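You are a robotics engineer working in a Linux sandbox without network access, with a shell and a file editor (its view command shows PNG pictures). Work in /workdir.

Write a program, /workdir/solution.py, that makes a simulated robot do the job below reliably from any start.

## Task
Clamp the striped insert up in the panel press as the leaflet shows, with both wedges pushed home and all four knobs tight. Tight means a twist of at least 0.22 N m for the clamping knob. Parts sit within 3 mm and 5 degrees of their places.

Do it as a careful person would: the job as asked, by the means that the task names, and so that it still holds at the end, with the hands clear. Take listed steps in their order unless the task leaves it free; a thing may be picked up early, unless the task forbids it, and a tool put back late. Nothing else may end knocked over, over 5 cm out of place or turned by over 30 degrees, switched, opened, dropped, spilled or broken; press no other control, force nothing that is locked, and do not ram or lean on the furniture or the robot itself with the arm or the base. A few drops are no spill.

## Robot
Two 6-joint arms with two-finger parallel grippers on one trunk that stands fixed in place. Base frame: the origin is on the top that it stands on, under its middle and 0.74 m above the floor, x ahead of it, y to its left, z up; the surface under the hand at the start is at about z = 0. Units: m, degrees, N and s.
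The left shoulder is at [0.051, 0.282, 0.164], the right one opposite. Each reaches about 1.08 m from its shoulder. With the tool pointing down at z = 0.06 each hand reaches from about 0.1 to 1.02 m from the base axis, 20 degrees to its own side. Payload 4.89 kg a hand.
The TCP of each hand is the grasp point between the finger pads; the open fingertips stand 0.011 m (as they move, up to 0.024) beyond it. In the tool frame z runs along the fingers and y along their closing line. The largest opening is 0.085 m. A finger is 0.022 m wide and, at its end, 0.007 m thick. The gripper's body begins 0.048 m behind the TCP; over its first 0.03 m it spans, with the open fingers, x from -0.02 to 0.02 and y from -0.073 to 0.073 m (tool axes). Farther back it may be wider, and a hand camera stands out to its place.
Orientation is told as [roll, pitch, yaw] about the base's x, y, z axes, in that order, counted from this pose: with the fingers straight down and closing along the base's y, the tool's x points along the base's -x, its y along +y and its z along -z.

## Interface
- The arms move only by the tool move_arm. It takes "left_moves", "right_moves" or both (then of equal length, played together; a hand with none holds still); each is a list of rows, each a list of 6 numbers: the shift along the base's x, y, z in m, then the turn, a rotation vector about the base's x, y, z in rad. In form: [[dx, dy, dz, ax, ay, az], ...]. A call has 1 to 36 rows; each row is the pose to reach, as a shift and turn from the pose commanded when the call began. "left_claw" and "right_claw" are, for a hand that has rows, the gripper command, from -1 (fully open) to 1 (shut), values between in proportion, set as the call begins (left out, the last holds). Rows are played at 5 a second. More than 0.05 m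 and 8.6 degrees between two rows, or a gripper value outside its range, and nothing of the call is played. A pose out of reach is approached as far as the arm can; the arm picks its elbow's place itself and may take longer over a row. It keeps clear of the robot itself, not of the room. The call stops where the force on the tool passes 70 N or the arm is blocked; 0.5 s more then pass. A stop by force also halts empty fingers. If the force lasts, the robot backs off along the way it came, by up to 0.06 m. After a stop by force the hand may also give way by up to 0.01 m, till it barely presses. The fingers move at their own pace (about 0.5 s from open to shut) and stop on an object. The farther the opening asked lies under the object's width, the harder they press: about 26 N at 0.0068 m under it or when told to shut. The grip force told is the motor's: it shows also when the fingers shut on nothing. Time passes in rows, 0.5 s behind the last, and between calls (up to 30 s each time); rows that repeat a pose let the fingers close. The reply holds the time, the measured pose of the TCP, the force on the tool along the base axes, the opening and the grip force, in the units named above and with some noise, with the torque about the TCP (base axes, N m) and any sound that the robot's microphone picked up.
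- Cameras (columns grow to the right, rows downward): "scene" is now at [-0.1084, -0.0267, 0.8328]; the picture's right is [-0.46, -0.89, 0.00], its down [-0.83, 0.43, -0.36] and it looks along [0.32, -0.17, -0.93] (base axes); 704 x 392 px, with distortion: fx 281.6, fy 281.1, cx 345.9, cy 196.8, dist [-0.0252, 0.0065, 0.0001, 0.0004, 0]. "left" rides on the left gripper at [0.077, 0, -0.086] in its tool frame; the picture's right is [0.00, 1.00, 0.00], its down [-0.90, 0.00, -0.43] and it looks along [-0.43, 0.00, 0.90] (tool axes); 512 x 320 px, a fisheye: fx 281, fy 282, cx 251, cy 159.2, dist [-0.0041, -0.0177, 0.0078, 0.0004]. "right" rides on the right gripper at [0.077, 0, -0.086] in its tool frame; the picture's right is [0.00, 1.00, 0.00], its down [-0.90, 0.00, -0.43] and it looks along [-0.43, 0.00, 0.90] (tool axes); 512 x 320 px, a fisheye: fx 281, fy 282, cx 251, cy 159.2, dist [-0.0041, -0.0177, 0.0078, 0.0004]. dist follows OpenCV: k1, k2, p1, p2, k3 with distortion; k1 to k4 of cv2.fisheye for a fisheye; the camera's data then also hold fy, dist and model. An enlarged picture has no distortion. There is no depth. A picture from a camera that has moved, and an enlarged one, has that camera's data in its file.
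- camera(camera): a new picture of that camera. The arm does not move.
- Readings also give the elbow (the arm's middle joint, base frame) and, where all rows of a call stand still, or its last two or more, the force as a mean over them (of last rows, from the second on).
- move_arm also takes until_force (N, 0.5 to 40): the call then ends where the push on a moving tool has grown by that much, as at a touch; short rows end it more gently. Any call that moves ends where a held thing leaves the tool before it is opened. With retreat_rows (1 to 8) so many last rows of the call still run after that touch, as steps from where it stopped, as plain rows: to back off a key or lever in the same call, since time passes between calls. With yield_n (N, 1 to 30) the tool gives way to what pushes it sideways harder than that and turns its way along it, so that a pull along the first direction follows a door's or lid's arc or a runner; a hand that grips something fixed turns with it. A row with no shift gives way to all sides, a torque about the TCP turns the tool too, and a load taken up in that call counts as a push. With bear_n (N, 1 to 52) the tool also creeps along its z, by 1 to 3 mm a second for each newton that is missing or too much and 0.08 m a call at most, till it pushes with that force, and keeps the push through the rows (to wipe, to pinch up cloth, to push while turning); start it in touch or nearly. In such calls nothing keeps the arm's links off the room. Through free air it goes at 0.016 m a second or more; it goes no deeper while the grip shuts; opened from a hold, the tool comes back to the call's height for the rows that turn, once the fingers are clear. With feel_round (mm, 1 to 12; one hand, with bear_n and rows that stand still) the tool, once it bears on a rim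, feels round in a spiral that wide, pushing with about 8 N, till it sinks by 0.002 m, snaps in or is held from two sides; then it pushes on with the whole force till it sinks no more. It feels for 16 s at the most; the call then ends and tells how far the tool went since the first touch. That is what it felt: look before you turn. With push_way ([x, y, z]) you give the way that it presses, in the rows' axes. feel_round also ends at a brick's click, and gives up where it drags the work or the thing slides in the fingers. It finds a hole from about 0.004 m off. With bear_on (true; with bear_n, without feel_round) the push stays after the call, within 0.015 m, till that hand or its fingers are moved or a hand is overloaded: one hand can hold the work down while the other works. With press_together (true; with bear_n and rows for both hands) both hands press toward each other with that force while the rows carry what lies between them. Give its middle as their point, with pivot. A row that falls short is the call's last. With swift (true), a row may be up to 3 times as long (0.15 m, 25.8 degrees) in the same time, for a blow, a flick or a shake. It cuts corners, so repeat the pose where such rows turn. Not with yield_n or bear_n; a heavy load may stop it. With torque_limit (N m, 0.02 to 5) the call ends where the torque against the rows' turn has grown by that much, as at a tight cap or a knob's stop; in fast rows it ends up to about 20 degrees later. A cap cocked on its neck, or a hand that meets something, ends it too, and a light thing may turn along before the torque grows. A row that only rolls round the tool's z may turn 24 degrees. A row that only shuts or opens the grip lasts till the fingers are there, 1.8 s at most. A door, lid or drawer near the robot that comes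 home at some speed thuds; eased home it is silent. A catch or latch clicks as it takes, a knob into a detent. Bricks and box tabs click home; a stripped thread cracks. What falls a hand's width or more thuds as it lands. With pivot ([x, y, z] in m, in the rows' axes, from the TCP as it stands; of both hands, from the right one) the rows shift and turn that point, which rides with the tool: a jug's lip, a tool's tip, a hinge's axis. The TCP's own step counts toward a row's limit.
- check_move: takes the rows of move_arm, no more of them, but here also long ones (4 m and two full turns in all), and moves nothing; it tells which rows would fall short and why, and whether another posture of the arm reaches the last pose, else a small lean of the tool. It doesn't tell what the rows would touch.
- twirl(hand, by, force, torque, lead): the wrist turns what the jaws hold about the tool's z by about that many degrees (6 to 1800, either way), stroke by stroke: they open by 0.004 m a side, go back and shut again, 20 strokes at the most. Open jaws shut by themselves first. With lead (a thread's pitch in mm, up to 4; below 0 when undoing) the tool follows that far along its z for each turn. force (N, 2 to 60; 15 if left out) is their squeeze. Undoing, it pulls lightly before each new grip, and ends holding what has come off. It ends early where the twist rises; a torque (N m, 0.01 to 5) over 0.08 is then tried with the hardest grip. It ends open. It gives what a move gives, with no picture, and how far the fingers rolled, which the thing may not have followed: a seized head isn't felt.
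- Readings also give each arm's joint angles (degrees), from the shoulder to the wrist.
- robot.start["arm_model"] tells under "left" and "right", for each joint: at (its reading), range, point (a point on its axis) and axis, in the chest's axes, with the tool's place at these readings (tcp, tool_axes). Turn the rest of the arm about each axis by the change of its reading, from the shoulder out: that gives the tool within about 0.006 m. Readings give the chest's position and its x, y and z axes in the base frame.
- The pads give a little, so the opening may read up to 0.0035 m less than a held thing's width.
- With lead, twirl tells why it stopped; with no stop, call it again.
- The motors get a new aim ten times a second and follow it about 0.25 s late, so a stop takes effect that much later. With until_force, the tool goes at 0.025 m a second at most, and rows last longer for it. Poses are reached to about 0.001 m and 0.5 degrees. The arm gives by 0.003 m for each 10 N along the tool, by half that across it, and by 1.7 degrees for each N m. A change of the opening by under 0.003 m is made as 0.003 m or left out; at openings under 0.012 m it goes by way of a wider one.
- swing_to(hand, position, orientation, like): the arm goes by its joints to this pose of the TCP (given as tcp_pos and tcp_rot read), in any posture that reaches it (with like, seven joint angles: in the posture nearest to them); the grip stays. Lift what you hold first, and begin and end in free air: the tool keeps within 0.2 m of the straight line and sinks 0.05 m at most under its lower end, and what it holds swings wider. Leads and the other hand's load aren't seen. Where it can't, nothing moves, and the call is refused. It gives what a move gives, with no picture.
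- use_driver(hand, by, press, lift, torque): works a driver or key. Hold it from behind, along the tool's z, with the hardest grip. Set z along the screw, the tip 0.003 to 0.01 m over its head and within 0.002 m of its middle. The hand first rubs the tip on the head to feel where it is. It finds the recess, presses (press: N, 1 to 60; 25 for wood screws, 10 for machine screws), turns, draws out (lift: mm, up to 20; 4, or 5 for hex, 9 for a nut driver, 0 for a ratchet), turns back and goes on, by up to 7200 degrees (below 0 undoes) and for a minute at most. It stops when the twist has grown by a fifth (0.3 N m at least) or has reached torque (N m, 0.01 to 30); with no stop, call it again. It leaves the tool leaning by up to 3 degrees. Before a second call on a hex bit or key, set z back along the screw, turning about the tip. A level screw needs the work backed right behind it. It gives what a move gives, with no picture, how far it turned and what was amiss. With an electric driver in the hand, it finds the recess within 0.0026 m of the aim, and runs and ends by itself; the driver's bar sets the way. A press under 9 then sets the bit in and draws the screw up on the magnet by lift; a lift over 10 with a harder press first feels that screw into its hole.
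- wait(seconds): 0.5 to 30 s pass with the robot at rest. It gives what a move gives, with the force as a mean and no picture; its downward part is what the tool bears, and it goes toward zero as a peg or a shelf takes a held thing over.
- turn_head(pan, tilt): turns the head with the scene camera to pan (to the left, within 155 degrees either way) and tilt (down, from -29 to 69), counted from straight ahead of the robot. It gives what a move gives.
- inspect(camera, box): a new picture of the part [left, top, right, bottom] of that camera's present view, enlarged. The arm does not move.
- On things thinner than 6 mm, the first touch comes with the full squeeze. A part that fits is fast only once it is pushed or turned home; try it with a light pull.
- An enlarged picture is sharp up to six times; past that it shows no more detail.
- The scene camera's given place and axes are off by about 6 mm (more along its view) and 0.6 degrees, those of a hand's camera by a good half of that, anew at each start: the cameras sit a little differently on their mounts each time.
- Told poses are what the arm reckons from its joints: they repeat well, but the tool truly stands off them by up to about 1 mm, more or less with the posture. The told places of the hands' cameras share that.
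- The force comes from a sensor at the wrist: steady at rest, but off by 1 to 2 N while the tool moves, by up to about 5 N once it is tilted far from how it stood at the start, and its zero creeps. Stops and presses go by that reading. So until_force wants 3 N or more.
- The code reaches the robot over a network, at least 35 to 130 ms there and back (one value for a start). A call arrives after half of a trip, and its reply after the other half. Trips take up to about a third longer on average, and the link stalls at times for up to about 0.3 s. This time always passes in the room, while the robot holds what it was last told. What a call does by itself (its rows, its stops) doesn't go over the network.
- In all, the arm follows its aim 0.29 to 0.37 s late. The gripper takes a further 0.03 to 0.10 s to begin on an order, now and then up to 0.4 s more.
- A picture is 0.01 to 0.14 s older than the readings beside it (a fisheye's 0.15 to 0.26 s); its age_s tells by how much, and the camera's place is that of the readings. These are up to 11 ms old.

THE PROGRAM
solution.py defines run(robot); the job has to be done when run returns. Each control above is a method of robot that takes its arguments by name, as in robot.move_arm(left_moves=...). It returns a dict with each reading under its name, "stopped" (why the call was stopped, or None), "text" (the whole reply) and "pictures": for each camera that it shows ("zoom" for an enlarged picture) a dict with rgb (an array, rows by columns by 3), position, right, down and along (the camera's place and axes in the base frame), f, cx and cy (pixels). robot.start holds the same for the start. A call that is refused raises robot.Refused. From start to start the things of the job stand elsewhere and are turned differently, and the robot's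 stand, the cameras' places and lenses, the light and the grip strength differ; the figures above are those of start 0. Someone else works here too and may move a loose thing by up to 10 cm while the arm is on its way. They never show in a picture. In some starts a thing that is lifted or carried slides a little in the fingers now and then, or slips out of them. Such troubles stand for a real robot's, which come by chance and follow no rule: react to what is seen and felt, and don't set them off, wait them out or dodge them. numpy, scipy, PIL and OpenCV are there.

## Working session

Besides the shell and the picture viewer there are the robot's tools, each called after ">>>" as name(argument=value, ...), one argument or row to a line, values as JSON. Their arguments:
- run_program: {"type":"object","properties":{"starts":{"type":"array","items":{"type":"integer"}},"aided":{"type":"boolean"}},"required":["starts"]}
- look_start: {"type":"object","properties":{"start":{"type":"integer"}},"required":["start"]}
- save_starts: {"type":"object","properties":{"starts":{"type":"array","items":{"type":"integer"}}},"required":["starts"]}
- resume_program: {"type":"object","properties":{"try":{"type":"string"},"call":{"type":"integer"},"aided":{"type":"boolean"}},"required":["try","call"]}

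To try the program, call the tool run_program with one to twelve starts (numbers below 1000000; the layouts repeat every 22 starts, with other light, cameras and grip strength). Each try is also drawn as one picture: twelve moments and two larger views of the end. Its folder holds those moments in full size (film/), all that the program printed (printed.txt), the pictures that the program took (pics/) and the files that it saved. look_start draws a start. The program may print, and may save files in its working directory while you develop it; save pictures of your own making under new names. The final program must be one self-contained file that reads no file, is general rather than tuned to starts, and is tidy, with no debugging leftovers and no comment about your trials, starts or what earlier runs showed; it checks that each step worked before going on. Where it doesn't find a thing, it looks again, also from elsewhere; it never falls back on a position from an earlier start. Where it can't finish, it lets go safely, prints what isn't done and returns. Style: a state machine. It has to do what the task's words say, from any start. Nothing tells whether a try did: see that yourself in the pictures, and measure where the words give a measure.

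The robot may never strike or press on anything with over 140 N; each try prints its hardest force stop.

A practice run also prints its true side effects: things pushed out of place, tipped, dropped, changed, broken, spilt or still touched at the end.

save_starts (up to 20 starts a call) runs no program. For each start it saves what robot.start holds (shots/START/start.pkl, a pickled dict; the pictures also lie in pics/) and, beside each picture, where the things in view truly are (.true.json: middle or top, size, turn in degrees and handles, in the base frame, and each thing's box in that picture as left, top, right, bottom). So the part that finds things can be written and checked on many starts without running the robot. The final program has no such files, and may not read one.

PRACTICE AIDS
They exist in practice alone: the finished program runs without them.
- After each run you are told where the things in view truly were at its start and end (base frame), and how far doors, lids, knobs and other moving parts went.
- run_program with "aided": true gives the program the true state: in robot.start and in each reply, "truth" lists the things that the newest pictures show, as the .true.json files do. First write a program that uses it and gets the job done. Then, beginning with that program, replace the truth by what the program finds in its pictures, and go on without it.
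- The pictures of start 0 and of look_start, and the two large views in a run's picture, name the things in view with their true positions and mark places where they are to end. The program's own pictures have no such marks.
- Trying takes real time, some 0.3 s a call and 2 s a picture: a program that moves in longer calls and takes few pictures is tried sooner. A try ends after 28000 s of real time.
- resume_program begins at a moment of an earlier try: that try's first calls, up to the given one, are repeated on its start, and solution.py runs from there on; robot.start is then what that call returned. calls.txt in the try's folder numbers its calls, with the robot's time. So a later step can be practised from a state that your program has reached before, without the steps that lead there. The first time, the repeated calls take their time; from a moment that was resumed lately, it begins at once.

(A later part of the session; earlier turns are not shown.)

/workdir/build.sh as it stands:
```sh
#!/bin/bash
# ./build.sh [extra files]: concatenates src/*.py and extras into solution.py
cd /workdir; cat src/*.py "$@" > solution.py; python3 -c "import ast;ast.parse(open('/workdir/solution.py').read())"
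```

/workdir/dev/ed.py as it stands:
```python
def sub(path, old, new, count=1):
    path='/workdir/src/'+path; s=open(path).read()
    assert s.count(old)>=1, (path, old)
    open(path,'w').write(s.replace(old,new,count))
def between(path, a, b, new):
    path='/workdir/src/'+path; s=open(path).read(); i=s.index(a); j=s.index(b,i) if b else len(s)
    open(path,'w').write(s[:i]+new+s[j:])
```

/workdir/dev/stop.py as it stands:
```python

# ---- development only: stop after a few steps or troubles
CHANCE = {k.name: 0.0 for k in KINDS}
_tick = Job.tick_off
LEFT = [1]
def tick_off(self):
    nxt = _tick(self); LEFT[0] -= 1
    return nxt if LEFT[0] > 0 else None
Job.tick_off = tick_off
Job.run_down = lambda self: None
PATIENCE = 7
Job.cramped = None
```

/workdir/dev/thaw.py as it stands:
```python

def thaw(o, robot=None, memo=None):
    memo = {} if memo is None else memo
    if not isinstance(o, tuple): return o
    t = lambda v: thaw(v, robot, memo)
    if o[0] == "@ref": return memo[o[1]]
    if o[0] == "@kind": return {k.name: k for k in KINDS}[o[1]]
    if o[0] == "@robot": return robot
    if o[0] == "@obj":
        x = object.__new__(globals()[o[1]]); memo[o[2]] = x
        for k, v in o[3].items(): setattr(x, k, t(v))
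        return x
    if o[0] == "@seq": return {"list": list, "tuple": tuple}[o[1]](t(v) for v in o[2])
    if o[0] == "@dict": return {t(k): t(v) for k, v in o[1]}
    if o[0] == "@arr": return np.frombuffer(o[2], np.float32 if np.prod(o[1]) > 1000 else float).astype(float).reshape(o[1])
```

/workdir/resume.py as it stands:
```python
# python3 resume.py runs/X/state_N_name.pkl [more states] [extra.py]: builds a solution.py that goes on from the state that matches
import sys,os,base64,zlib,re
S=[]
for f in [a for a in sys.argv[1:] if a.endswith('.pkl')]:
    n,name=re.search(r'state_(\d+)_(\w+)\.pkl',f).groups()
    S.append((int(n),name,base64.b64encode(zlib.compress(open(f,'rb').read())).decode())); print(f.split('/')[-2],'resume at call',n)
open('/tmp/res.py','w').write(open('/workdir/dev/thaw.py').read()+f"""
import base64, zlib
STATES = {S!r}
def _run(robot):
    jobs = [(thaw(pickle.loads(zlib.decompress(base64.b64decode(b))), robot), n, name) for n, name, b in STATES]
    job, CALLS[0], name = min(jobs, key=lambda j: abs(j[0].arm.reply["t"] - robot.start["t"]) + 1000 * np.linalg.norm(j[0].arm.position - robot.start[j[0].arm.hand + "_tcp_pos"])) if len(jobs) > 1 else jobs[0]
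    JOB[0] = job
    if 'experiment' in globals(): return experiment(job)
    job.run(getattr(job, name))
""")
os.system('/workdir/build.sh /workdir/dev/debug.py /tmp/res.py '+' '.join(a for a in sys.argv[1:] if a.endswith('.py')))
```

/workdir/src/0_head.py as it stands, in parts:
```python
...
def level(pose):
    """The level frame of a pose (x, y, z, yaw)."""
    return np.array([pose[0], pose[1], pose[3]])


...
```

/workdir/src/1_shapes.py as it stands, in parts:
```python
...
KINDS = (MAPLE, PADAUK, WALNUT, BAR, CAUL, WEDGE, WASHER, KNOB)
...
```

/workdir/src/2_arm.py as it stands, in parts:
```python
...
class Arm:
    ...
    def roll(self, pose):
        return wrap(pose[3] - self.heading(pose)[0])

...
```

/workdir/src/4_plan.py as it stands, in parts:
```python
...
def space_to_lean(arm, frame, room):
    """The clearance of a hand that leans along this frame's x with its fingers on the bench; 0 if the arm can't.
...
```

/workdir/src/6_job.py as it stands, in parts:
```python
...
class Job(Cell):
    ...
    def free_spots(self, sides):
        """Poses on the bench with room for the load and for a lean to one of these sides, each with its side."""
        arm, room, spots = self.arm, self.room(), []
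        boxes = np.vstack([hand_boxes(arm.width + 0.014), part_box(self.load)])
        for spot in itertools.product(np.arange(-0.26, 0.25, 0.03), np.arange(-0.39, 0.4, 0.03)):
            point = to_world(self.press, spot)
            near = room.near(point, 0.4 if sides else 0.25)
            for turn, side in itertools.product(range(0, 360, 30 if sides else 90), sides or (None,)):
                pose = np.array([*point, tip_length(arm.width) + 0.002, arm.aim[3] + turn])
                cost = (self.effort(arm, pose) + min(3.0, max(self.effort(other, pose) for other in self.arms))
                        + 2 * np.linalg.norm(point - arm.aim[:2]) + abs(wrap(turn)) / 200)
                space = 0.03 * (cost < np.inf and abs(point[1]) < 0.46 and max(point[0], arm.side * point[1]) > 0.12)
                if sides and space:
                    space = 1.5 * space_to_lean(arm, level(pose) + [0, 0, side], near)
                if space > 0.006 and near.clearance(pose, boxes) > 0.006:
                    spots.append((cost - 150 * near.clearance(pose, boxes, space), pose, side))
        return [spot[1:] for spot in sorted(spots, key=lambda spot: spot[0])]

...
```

>>> resume_program(
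  try="018_start13",
  call=733,
  aided=true,
)

```text
start 13: the program ran to its end; ended at 1389 s after 94 calls; force stops 0; side effects: pp knob2 is still touched; picture: runs/024_start13/film.png
truly, at the start (base frame, m): maple stave middle [0.201, -0.389, 0.007], turned -87.0 degrees; walnut strip middle [0.133, -0.258, 0.007], turned 105.0 degrees; padauk stave middle [0.285, -0.383, 0.007], turned -102.0 degrees; walnut strip middle [0.348, -0.344, 0.007], turned -88.0 degrees; maple stave middle [0.415, -0.407, 0.007], turned -92.0 degrees; pressure bar middle [0.525, -0.447, 0.006], turned 85.0 degrees; wedge middle [0.503, 0.281, 0.006], turned -143.0 degrees; caul middle [0.322, 0.041, 0.01], turned -98.0 degrees; wedge middle [0.362, 0.248, 0.006], turned 94.0 degrees; caul middle [0.31, 0.102, 0.01], turned -91.0 degrees; thick washer middle [0.219, 0.157, 0.013], turned -94.0 degrees; thick washer middle [0.27, 0.158, 0.013], turned -90.0 degrees; thick washer middle [0.32, 0.161, 0.013], turned -90.0 degrees; thick washer middle [0.39, 0.158, 0.013], turned -90.0 degrees; clamping knob middle [0.114, 0.024, 0.012], turned -36.0 degrees; clamping knob middle [0.392, 0.351, 0.012], turned -40.0 degrees
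truly, at the end (base frame, m): maple stave middle [0.269, -0.12, 0.031], turned -90.0 degrees; walnut strip middle [0.293, -0.12, 0.031], turned 90.0 degrees; padauk stave middle [0.317, -0.12, 0.031], turned -90.0 degrees; walnut strip middle [0.341, -0.12, 0.031], turned -90.0 degrees; maple stave middle [0.365, -0.12, 0.031], turned -90.0 degrees; pressure bar middle [0.242, -0.12, 0.03], turned 90.0 degrees; wedge middle [0.224, -0.186, 0.03], turned -94.0 degrees; caul middle [0.303, -0.18, 0.048], turned 90.0 degrees; wedge middle [0.224, -0.053, 0.03], turned 94.0 degrees; caul middle [0.304, -0.06, 0.048], turned -90.0 degrees; thick washer middle [0.199, -0.18, 0.06], turned -93.0 degrees; thick washer middle [0.408, -0.059, 0.06], turned -91.0 degrees; thick washer middle [0.2, -0.06, 0.06], turned -15.0 degrees; thick washer middle [0.408, -0.18, 0.06], turned -103.0 degrees; clamping knob middle [0.039, 0.275, 0.012], turned 45.0 degrees; clamping knob middle [0.114, 0.024, 0.012], turned -36.0 degrees
```

>>> resume_program(
  try="018_start18",
  call=724,
  aided=true,
)

```text
start 18: the program ran to its end; ended at 1432 s after 91 calls; force stops 0; side effects: none; picture: runs/025_start18/film.png
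truly, at the start (base frame, m): maple stave middle [0.141, -0.211, 0.007], turned 110.0 degrees; walnut strip middle [0.266, -0.401, 0.007], turned 90.0 degrees; padauk stave middle [0.309, -0.352, 0.007], turned -90.0 degrees; walnut strip middle [0.354, -0.341, 0.007], turned -90.0 degrees; maple stave middle [0.417, -0.352, 0.007], turned -90.0 degrees; pressure bar middle [0.521, -0.449, 0.006], turned -130.0 degrees; wedge middle [0.367, 0.219, 0.006], turned -150.0 degrees; caul middle [0.269, 0.016, 0.01], turned -90.0 degrees; wedge middle [0.233, 0.338, 0.006], turned 78.0 degrees; caul middle [0.27, 0.089, 0.01], turned 89.0 degrees; thick washer middle [0.199, 0.158, 0.013], turned -95.0 degrees; thick washer middle [0.265, 0.157, 0.013], turned -95.0 degrees; thick washer middle [0.341, 0.159, 0.013], turned -86.0 degrees; thick washer middle [0.395, 0.158, 0.013], turned -85.0 degrees; clamping knob middle [0.109, 0.186, 0.012], turned -88.0 degrees; clamping knob middle [0.071, 0.083, 0.012], turned 142.0 degrees
truly, at the end (base frame, m): maple stave middle [0.269, -0.12, 0.031], turned -90.0 degrees; walnut strip middle [0.293, -0.119, 0.031], turned 90.0 degrees; padauk stave middle [0.317, -0.12, 0.031], turned -90.0 degrees; walnut strip middle [0.341, -0.119, 0.031], turned -90.0 degrees; maple stave middle [0.365, -0.119, 0.031], turned -90.0 degrees; pressure bar middle [0.242, -0.12, 0.03], turned -90.0 degrees; wedge middle [0.225, -0.054, 0.03], turned 94.0 degrees; caul middle [0.303, -0.18, 0.048], turned -90.0 degrees; wedge middle [0.225, -0.186, 0.03], turned -94.0 degrees; caul middle [0.305, -0.06, 0.048], turned 90.0 degrees; thick washer middle [0.199, 0.158, 0.013], turned -95.0 degrees; thick washer middle [0.265, 0.157, 0.013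], turned -95.0 degrees; thick washer middle [0.341, 0.159, 0.013], turned -86.0 degrees; thick washer middle [0.395, 0.158, 0.013], turned -85.0 degrees; clamping knob middle [0.109, 0.186, 0.012], turned -88.0 degrees; clamping knob middle [0.071, 0.083, 0.012], turned 142.0 degrees
put_aside: the hand can't lean as it should
```

```bash
cd /workdir; grep -v "fit fit_stray" runs/024_start13/log.txt | grep -E "^==|scan|truth|[0-9]\] +(0\.0|0\.043)|until" | cut -c1-220 | head -60; echo; grep -v "fit fit_stray" runs/025_start18/log.txt | sed -n '19,50p' | cut -c1-200
```

```text
== search knob call 733 t 1160 cpu 0
   scan knob [ 0.2021 -0.0588] found [(array([ 0.1139,  0.0248,  0.    , 23.9986,  0.    ,  0.    ]), np.float64(0.97)), (array([   0.2725,   -0.1033,    0.0616,  -30.0629,   -1.1258, -179.0284]), np.float64(0.93))]
   truth [([0.114, 0.024, 0.012], -36.0, 0, [0.0, 0.024])]
== approach knob call 742 t 1167 cpu 24
   # 744 l 18 [  0.2729  -0.1032   0.1474 -64.2651] 0.05  err [-0.   0.1  1.2] [0.0, -0.2] F [-1.   0.3 -0.2] w 0.0504 
== close_in knob call 745 t 1195 cpu 25
   # 747 l 8 [  0.272   -0.1035   0.0931 -72.0568] 0.05  err [ 0.2 -0.1 -0.6] [0.0, -0.1] F [-1.4  1.5  0.4] w 0.0504 
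== pick knob call 747 t 1197 cpu 25
   # 748 l 8 [  0.272   -0.1035   0.0631 -72.0568]  {'until_force': 6.0} err [ 0.1 -0.2 -0.2] [0.0, -0.1] F [-0.7  0.7 -0.2] w 0.0504 
   # 749 l 1 [  0.272   -0.1035   0.0631 -72.0568] 0.0  err [ 0.2 -0.4  0. ] [-0.1, -0.1] F [-1.   1.   2.1] w 0.0352 
== put_aside knob call 750 t 1203 cpu 25
   # 754 l 24 [ 0.074   0.1502  0.015  17.9432]  {'until_force': 6.0} err [-0.2 -0.6 10.4] [0.1, -0.1] F [-0.3  0.1  0.4] w 0.0352 stopped in row 23 (left hand): the force on the tool changed by as much as was asked; the
   # 755 l 1 [ 0.0738  0.1496  0.0254 17.6001] 0.043  err [0. 0. 0.] [0.1, -0.1] F [-0.2  0.8 -0.3] w 0.0436 
   # 758 l 4 [ 0.0645  0.1466  0.0259 17.9432]  {'until_force': 6.0} err [0.5 0.5 0.1] [0.0, -34.6] F [-2.1 -0.4 -0.8] w 0.0436 
   # 759 l 1 [ 0.0645  0.1466  0.0259 17.9432] 0.0  err [0.4 0.5 0.2] [0.0, -34.7] F [-2.  -0.8 -0.9] w 0.0352 
   # 762 l 24 [ 0.074   0.1502  0.015  17.9432]  {'until_force': 6.0} err [ 0.4  0.1 14.1] [0.4, 50.0] F [-0.4  2.6  2.2] w 0.0352 stopped in row 22 (left hand): the force on the tool changed by as much as was asked; the
   # 763 l 1 [ 0.0744  0.1503  0.0291 18.1135] 0.0472  err [-0.1  0.  -0.1] [0.4, 50.0] F [-0.8  2.4  0.8] w 0.0476 
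== search knob call 766 t 1249 cpu 26
   scan knob [0.0597 0.1456] found [(array([ 0.0386,  0.2752,  0.    , 45.1228,  0.    ,  0.    ]), np.float64(0.99)), (array([  0.1139,   0.025 ,   0.    , -35.8854,   0.    ,   0.    ]), np.float64(0.98)), (array([  0.
   truth [([0.039, 0.275, 0.012], 45.0, 0, [0.0, 0.024]), ([0.114, 0.024, 0.012], -36.0, 0, [0.0, 0.024])]
== approach knob call 775 t 1254 cpu 56
   # 777 l 7 [ 0.0577  0.1443  0.1183 17.7073] 0.05  err [-0.4  0.4  0.4] [-0.1, 0.2] F [-1.3 -0.4  0.3] w 0.0504 
== close_in knob call 778 t 1286 cpu 56
   # 780 l 7 [ 0.0579  0.1444  0.0641 17.8507] 0.05  err [-0.6  0.5 -0.2] [-0.1, 0.2] F [-0.1  0.4 -0.4] w 0.0504 
== pick knob call 780 t 1288 cpu 56
   # 781 l 8 [ 0.0579  0.1444  0.0341 17.8507]  {'until_force': 6.0} err [-0.6  0.3  0.3] [-0.1, 0.2] F [-0.4  0.5  0.2] w 0.0504 
   # 782 l 1 [ 0.0579  0.1444  0.0341 17.8507] 0.0  err [-0.6  0.2  0.3] [-0.1, 0.2] F [-1.1  0.9  0. ] w 0.0348 
== put_aside knob call 783 t 1293 cpu 56
   # 786 l 24 [ 0.074   0.1502  0.015  17.8507]  {'until_force': 6.0} err [-0.4 -0.3 19.4] [-0.1, 0.2] F [-0.8  1.1  0.9] w 0.0348 stopped in row 20 (left hand): the force on the tool changed by as much as was asked; the
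   # 787 l 1 [ 0.0736  0.1499  0.0344 17.8002] 0.043  err [ 0.   0.1 -0.1] [-0.1, 0.2] F [-0.8  0.6 -0.6] w 0.0436 
   # 790 l 4 [ 0.0643  0.147   0.0308 17.8507]  {'until_force': 6.0} err [-0.1  0.2  0. ] [-0.3, -35.1] F [-1.5 -1.1 -1.3] w 0.0436 
   # 791 l 1 [ 0.0643  0.147   0.0308 17.8507] 0.0  err [-0.1  0.2  0.1] [-0.3, -35.1] F [-1.4 -0.6 -1.1] w 0.0348 
   # 794 l 24 [ 0.074   0.1502  0.015  17.8507]  {'until_force': 6.0} err [ 0.3  0.7 14.8] [0.2, 49.9] F [0.5 2.5 1.5] w 0.0348 stopped in row 21 (left hand): the force on the tool changed by as much as was asked; the co
== search knob call 798 t 1330 cpu 57
   scan knob [0.0596 0.1461] found [(array([ 0.039 ,  0.2752,  0.    , 45.0773,  0.    ,  0.    ]), np.float64(0.99)), (array([  0.1143,   0.0249,   0.    , -36.0088,   0.    ,   0.    ]), np.float64(0.98)), (array([ 0.0
   truth [([0.039, 0.275, 0.012], 45.0, 0, [0.0, 0.024]), ([0.114, 0.024, 0.012], -36.0, 0, [0.0, 0.024])]
== approach knob call 807 t 1337 cpu 82
   # 809 l 7 [  0.0637   0.1471   0.1202 -27.2708] 0.05  err [-0.2 -0.1 -0.1] [0.4, -0.3] F [-0.7  0.6 -0.1] w 0.0504 
== close_in knob call 810 t 1364 cpu 82
   # 812 l 7 [  0.0637   0.1472   0.0652 -27.3666] 0.05  err [ 0.1 -0.2  0.7] [0.4, -0.3] F [-1.   1.  -0.2] w 0.0504 
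== pick knob call 812 t 1366 cpu 82
   # 813 l 8 [  0.0637   0.1472   0.0352 -27.3666]  {'until_force': 6.0} err [-0.2  0.3  0.2] [0.4, -0.3] F [-1.2  0.9  0.7] w 0.0504 
   # 814 l 1 [  0.0637   0.1472   0.0352 -27.3666] 0.0  err [-0.3  0.3  0.3] [0.4, -0.3] F [-1.2  0.8  0.5] w 0.036 
== carry knob call 816 t 1371 cpu 83
== seat knob call 818 t 1380 cpu 83
   # 823 l 3 [  0.2007  -0.0597   0.1004 101.8871]  {'until_force': 6.0} err [-0.4  0.3  2.2] [0.4, -0.1] F [-1.2  1.1  0.2] w 0.036 stopped in row 3 (left hand): the force on the tool changed by as much as was asked; th
== start_thread knob call 823 t 1384 cpu 83

== put_aside caul call 741 t 1271 cpu 11
   # 742 check ['row 18 (row 18: joint 6 at its end (1 is at the shoulder); short by 0.001 m and 4.0 degr
   # 744 l 36 [  0.379    0.1457   0.1806 -19.8724]   err [ 0.8 -0.1  0.2] [0.0, -0.1] F [-2.2 -0.8 -1.4] w 0.0198 
   # 745 l 31 [  0.4542   0.2569   0.0745 138.5867]   err [ 0.3 -0.3 -0.3] [-0.1, 0.0] F [-1.3 -0.8 -0.8] w 0.0198 
   # 746 l 5 [  0.4639   0.2712   0.0863 159.0154]   err [ 0.2  0.1 -0.3] [0.1, -0.1] F [-1.6 -0.5 -1.5] w 0.0198 
   # 747 l 15 [  0.4639   0.2712   0.0863 159.0154]   err [0.6 1.7 0.2] [-27.7, -0.2] F [-1.5 -0.6 -2.8] w 0.0198 
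put_aside: the hand can't lean as it should
== recover caul call 747 t 1292 cpu 14
   # 749 l 4 [  0.4645   0.2729   0.115  158.5507]   err [ 0.1 -0.2 -0.2] [-27.7, -0.2] F [-2.6 -0.9 -3. ] w 0.0198 
   # 750 l 9 [  0.4645   0.2729   0.115  158.5507]   err [ 0.5 -0.4 -0.4] [-0.2, 0.2] F [-1.2  0.4 -1.2] w 0.0198 
== put_aside caul call 750 t 1297 cpu 14
   # 752 l 24 [ 0.4095  0.2585  0.0939 -5.6021]   err [ 0.2 -0.4 -0.3] [-0.3, 0.2] F [-1.9 -0.3 -1.6] w 0.0198 
   # 753 l 9 [  0.3439   0.2413   0.0713 -21.4493]   err [0.3 0.3 0.1] [-0.3, 0.3] F [-1.1 -0.4 -1.3] w 0.0198 
   # 754 l 19 [  0.3439   0.2413   0.015  -21.4493]  {'until_force': 6.0} err [ 1.   0.1 23.5] [-0.3, 0.0] F [-1.9 -0.6  3.5] w 0.0198 stopped in row 14 (left hand): the force on the tool changed by a
   # 755 l 1 [  0.3449   0.2414   0.0385 -21.1   ] 0.0318  err [-0.1 -0.1  0. ] [0.2, 0.2] F [-1.6 -0.7 -0.2] w 0.0323 
   # 756 l 6 [  0.345    0.2412   0.0735 -21.1   ]   err [-1.  -0.9 -0.3] [0.2, 0.2] F [-1.1 -0.4 -0.9] w 0.0323 
   # 757 l 5 [  0.345    0.2412   0.115  -21.1   ]   err [-1.1 -0.4  0.4] [0.2, 0.2] F [-1.7 -0.2 -1.1] w 0.0323 
== search caul call 757 t 1317 cpu 17
   # 759 l 7 [0.3448 0.2414 0.22   0.    ] 0.085  err [ 0.6 -0.2 -0.4] [-0.2, -0.2] F [-1.5 -0.6 -0.3] w 0.0851 
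   # 760 inspect {'camera': 'left', 'box': [59, 0, 443, 268]}
   # 762 l 4 [0.3048 0.2914 0.22   0.    ]   err [ 0.2 -0.4 -0.4] [-0.2, -0.2] F [-0.8 -0.7 -0.7] w 0.0851 
   # 763 inspect {'camera': 'left', 'box': [39, 0, 406, 284]}
   # 765 l 5 [0.3048 0.1914 0.22   0.    ]   err [ 0.1 -0.3 -0.4] [-0.1, -0.3] F [-1.7 -0.3 -0.6] w 0.0851 
   # 766 inspect {'camera': 'left', 'box': [97, 0, 463, 283]}
   scan caul [0.3448 0.2414] found [(array([  0.3772,   0.2185,   0.0126, 158.828 ,   0.0419,  88.2485]), np.float64(0.94))]
   truth [([0.381, 0.227, 0.012], 69.0, 90, [0.0, 0.024])]
== approach caul call 766 t 1323 cpu 28
   # 767 l 36 [ -0.1359   0.8345   0.38   132.2664]   err [ 1.1  0.  -0.2] [0.1, 0.0] F [-1.1 -0.6 -0.1] w 0.0851 
   # 768 l 6 [ -0.3171   0.6999   0.38   160.    ]   err [ 1.  -0.3 -0.2] [-0.5, 0.0] F [-1.3 -0.2 -0.3] w 0.0851 
   # 769 r 34 [ 0.4311 -0.2554  0.38    4.6844]   err [ 0.  -0.2 -0.3] [0.0, -0.2] F [ 1.1 -0.6  0.9] w 0.0253 
   # 770 r 2 [ 0.3923 -0.1921  0.38   15.    ]   err [-0.7 -0.7 -0.6] [-0.2, -0.2] F [ 1.  -0.5  1.2] w 0.0253 
   # 772 r 16 [  0.3453   0.2415   0.1242 -21.172 ] 0.034  err [ 0.6 -0.  -1.1] [0.0, 0.1] F [ 1.  -0.4  1.4] w 0.0346 
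```

```bash
cd /workdir && PYTHONPATH=dev python3 - <<'EOF'
from ed import *
sub('6_job.py', '''                    space = 1.5 * space_to_lean(arm, level(pose) + [0, 0, side], near)
''', '''                    space = 1.5 * space_to_lean(arm, level(pose) + [0, 0, side], near) * (abs(arm.roll(pose)) < 130)
''')
EOF
python3 resume.py runs/018_start13/state_733_search.pkl runs/018_start15/state_740_search.pkl runs/018_start18/state_724_search.pkl runs/018_start19/state_363_search.pkl runs/018_start11/state_359_search.pkl runs/018_start16/state_237_put_aside.pkl dev/inject.py dev/stop.py >/dev/null
```

```text
(no output)
```

>>> resume_program(
  try="018_start11",
  call=359,
  aided=true,
)

```text
start 11: the program ran to its end; ended at 649 s after 17 calls; force stops 0; side effects: none; picture: runs/026_start11/film.png
truly, at the start (base frame, m): maple stave middle [0.175, -0.324, 0.007], turned -85.0 degrees; walnut strip middle [0.243, -0.386, 0.007], turned -87.0 degrees; padauk stave middle [0.296, -0.409, 0.007], turned -87.0 degrees; walnut strip middle [0.345, -0.448, 0.007], turned -85.0 degrees; maple stave middle [0.404, -0.417, 0.007], turned 88.0 degrees; pressure bar middle [0.541, -0.438, 0.006], turned 13.0 degrees; wedge middle [0.486, 0.132, 0.006], turned 33.0 degrees; caul middle [0.207, 0.023, 0.01], turned -81.0 degrees; wedge middle [0.449, 0.279, 0.006], turned 62.0 degrees; caul middle [0.271, 0.099, 0.01], turned -93.0 degrees; thick washer middle [0.215, 0.156, 0.013], turned -84.0 degrees; thick washer middle [0.265, 0.16, 0.013], turned -92.0 degrees; thick washer middle [0.33, 0.158, 0.013], turned -90.0 degrees; thick washer middle [0.39, 0.158, 0.013], turned -90.0 degrees; clamping knob middle [0.208, 0.313, 0.012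], turned 111.0 degrees; clamping knob middle [0.111, 0.166, 0.012], turned 148.0 degrees
truly, at the end (base frame, m): maple stave middle [0.269, -0.12, 0.031], turned -90.0 degrees; walnut strip middle [0.293, -0.119, 0.031], turned -90.0 degrees; padauk stave middle [0.317, -0.12, 0.031], turned -90.0 degrees; walnut strip middle [0.341, -0.12, 0.031], turned -90.0 degrees; maple stave middle [0.365, -0.119, 0.031], turned 90.0 degrees; pressure bar middle [0.242, -0.12, 0.03], turned 90.0 degrees; wedge middle [0.486, 0.132, 0.006], turned 33.0 degrees; caul middle [0.207, 0.023, 0.01], turned -81.0 degrees; wedge middle [0.449, 0.279, 0.006], turned 62.0 degrees; caul middle [0.271, 0.099, 0.01], turned -93.0 degrees; thick washer middle [0.215, 0.156, 0.013], turned -84.0 degrees; thick washer middle [0.265, 0.16, 0.013], turned -92.0 degrees; thick washer middle [0.33, 0.158, 0.013], turned -90.0 degrees; thick washer middle [0.39, 0.158, 0.013], turned -90.0 degrees; clamping knob middle [0.208, 0.313, 0.012], turned 111.0 degrees; clamping knob middle [0.111, 0.166, 0.012], turned 148.0 degrees
```

>>> resume_program(
  try="018_start19",
  call=363,
  aided=true,
)

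```text
start 19: the program ran to its end; ended at 823 s after 62 calls; force stops 0; side effects: none; picture: runs/027_start19/film.png
truly, at the start (base frame, m): maple stave middle [0.059, -0.273, 0.007], turned -139.0 degrees; walnut strip middle [0.223, -0.392, 0.007], turned -77.0 degrees; padauk stave middle [0.31, -0.337, 0.007], turned -94.0 degrees; walnut strip middle [0.357, -0.333, 0.007], turned -89.0 degrees; maple stave middle [0.409, -0.386, 0.007], turned -93.0 degrees; pressure bar middle [0.542, -0.429, 0.006], turned 34.0 degrees; wedge middle [0.08, 0.059, 0.006], turned -83.0 degrees; caul middle [0.255, 0.014, 0.01], turned -89.0 degrees; wedge middle [0.469, 0.221, 0.006], turned -147.0 degrees; caul middle [0.306, 0.069, 0.01], turned -95.0 degrees; thick washer middle [0.21, 0.158, 0.013], turned -90.0 degrees; thick washer middle [0.27, 0.158, 0.013], turned -90.0 degrees; thick washer middle [0.33, 0.158, 0.013], turned -90.0 degrees; thick washer middle [0.375, 0.161, 0.013], turned -89.0 degrees; clamping knob middle [0.136, 0.276, 0.012], turned 175.0 degrees; clamping knob middle [0.569, 0.257, 0.012], turned 45.0 degrees
truly, at the end (base frame, m): maple stave middle [0.269, -0.12, 0.031], turned -90.0 degrees; walnut strip middle [0.293, -0.119, 0.031], turned -90.0 degrees; padauk stave middle [0.317, -0.119, 0.031], turned -90.0 degrees; walnut strip middle [0.341, -0.12, 0.031], turned -90.0 degrees; maple stave middle [0.365, -0.119, 0.031], turned -90.0 degrees; pressure bar middle [0.242, -0.12, 0.03], turned 90.0 degrees; wedge middle [0.225, -0.186, 0.03], turned -94.0 degrees; caul middle [0.255, 0.014, 0.01], turned -89.0 degrees; wedge middle [0.225, -0.054, 0.03], turned 94.0 degrees; caul middle [0.306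, 0.069, 0.01], turned -95.0 degrees; thick washer middle [0.21, 0.158, 0.013], turned -90.0 degrees; thick washer middle [0.27, 0.158, 0.013], turned -90.0 degrees; thick washer middle [0.33, 0.158, 0.013], turned -90.0 degrees; thick washer middle [0.375, 0.161, 0.013], turned -89.0 degrees; clamping knob middle [0.569, 0.257, 0.012], turned 45.0 degrees; clamping knob middle [0.254, 0.262, 0.012], turned -90.0 degrees
```

```bash
cd /workdir && rm -rf src_v19 && cp -r src src_v19 && cat > dev/noinject.py <<'EOF'

CHANCE = {k.name: 0.0 for k in KINDS}
EOF
./build.sh dev/debug.py dev/inject.py dev/noinject.py
```

```text
(no output)
```

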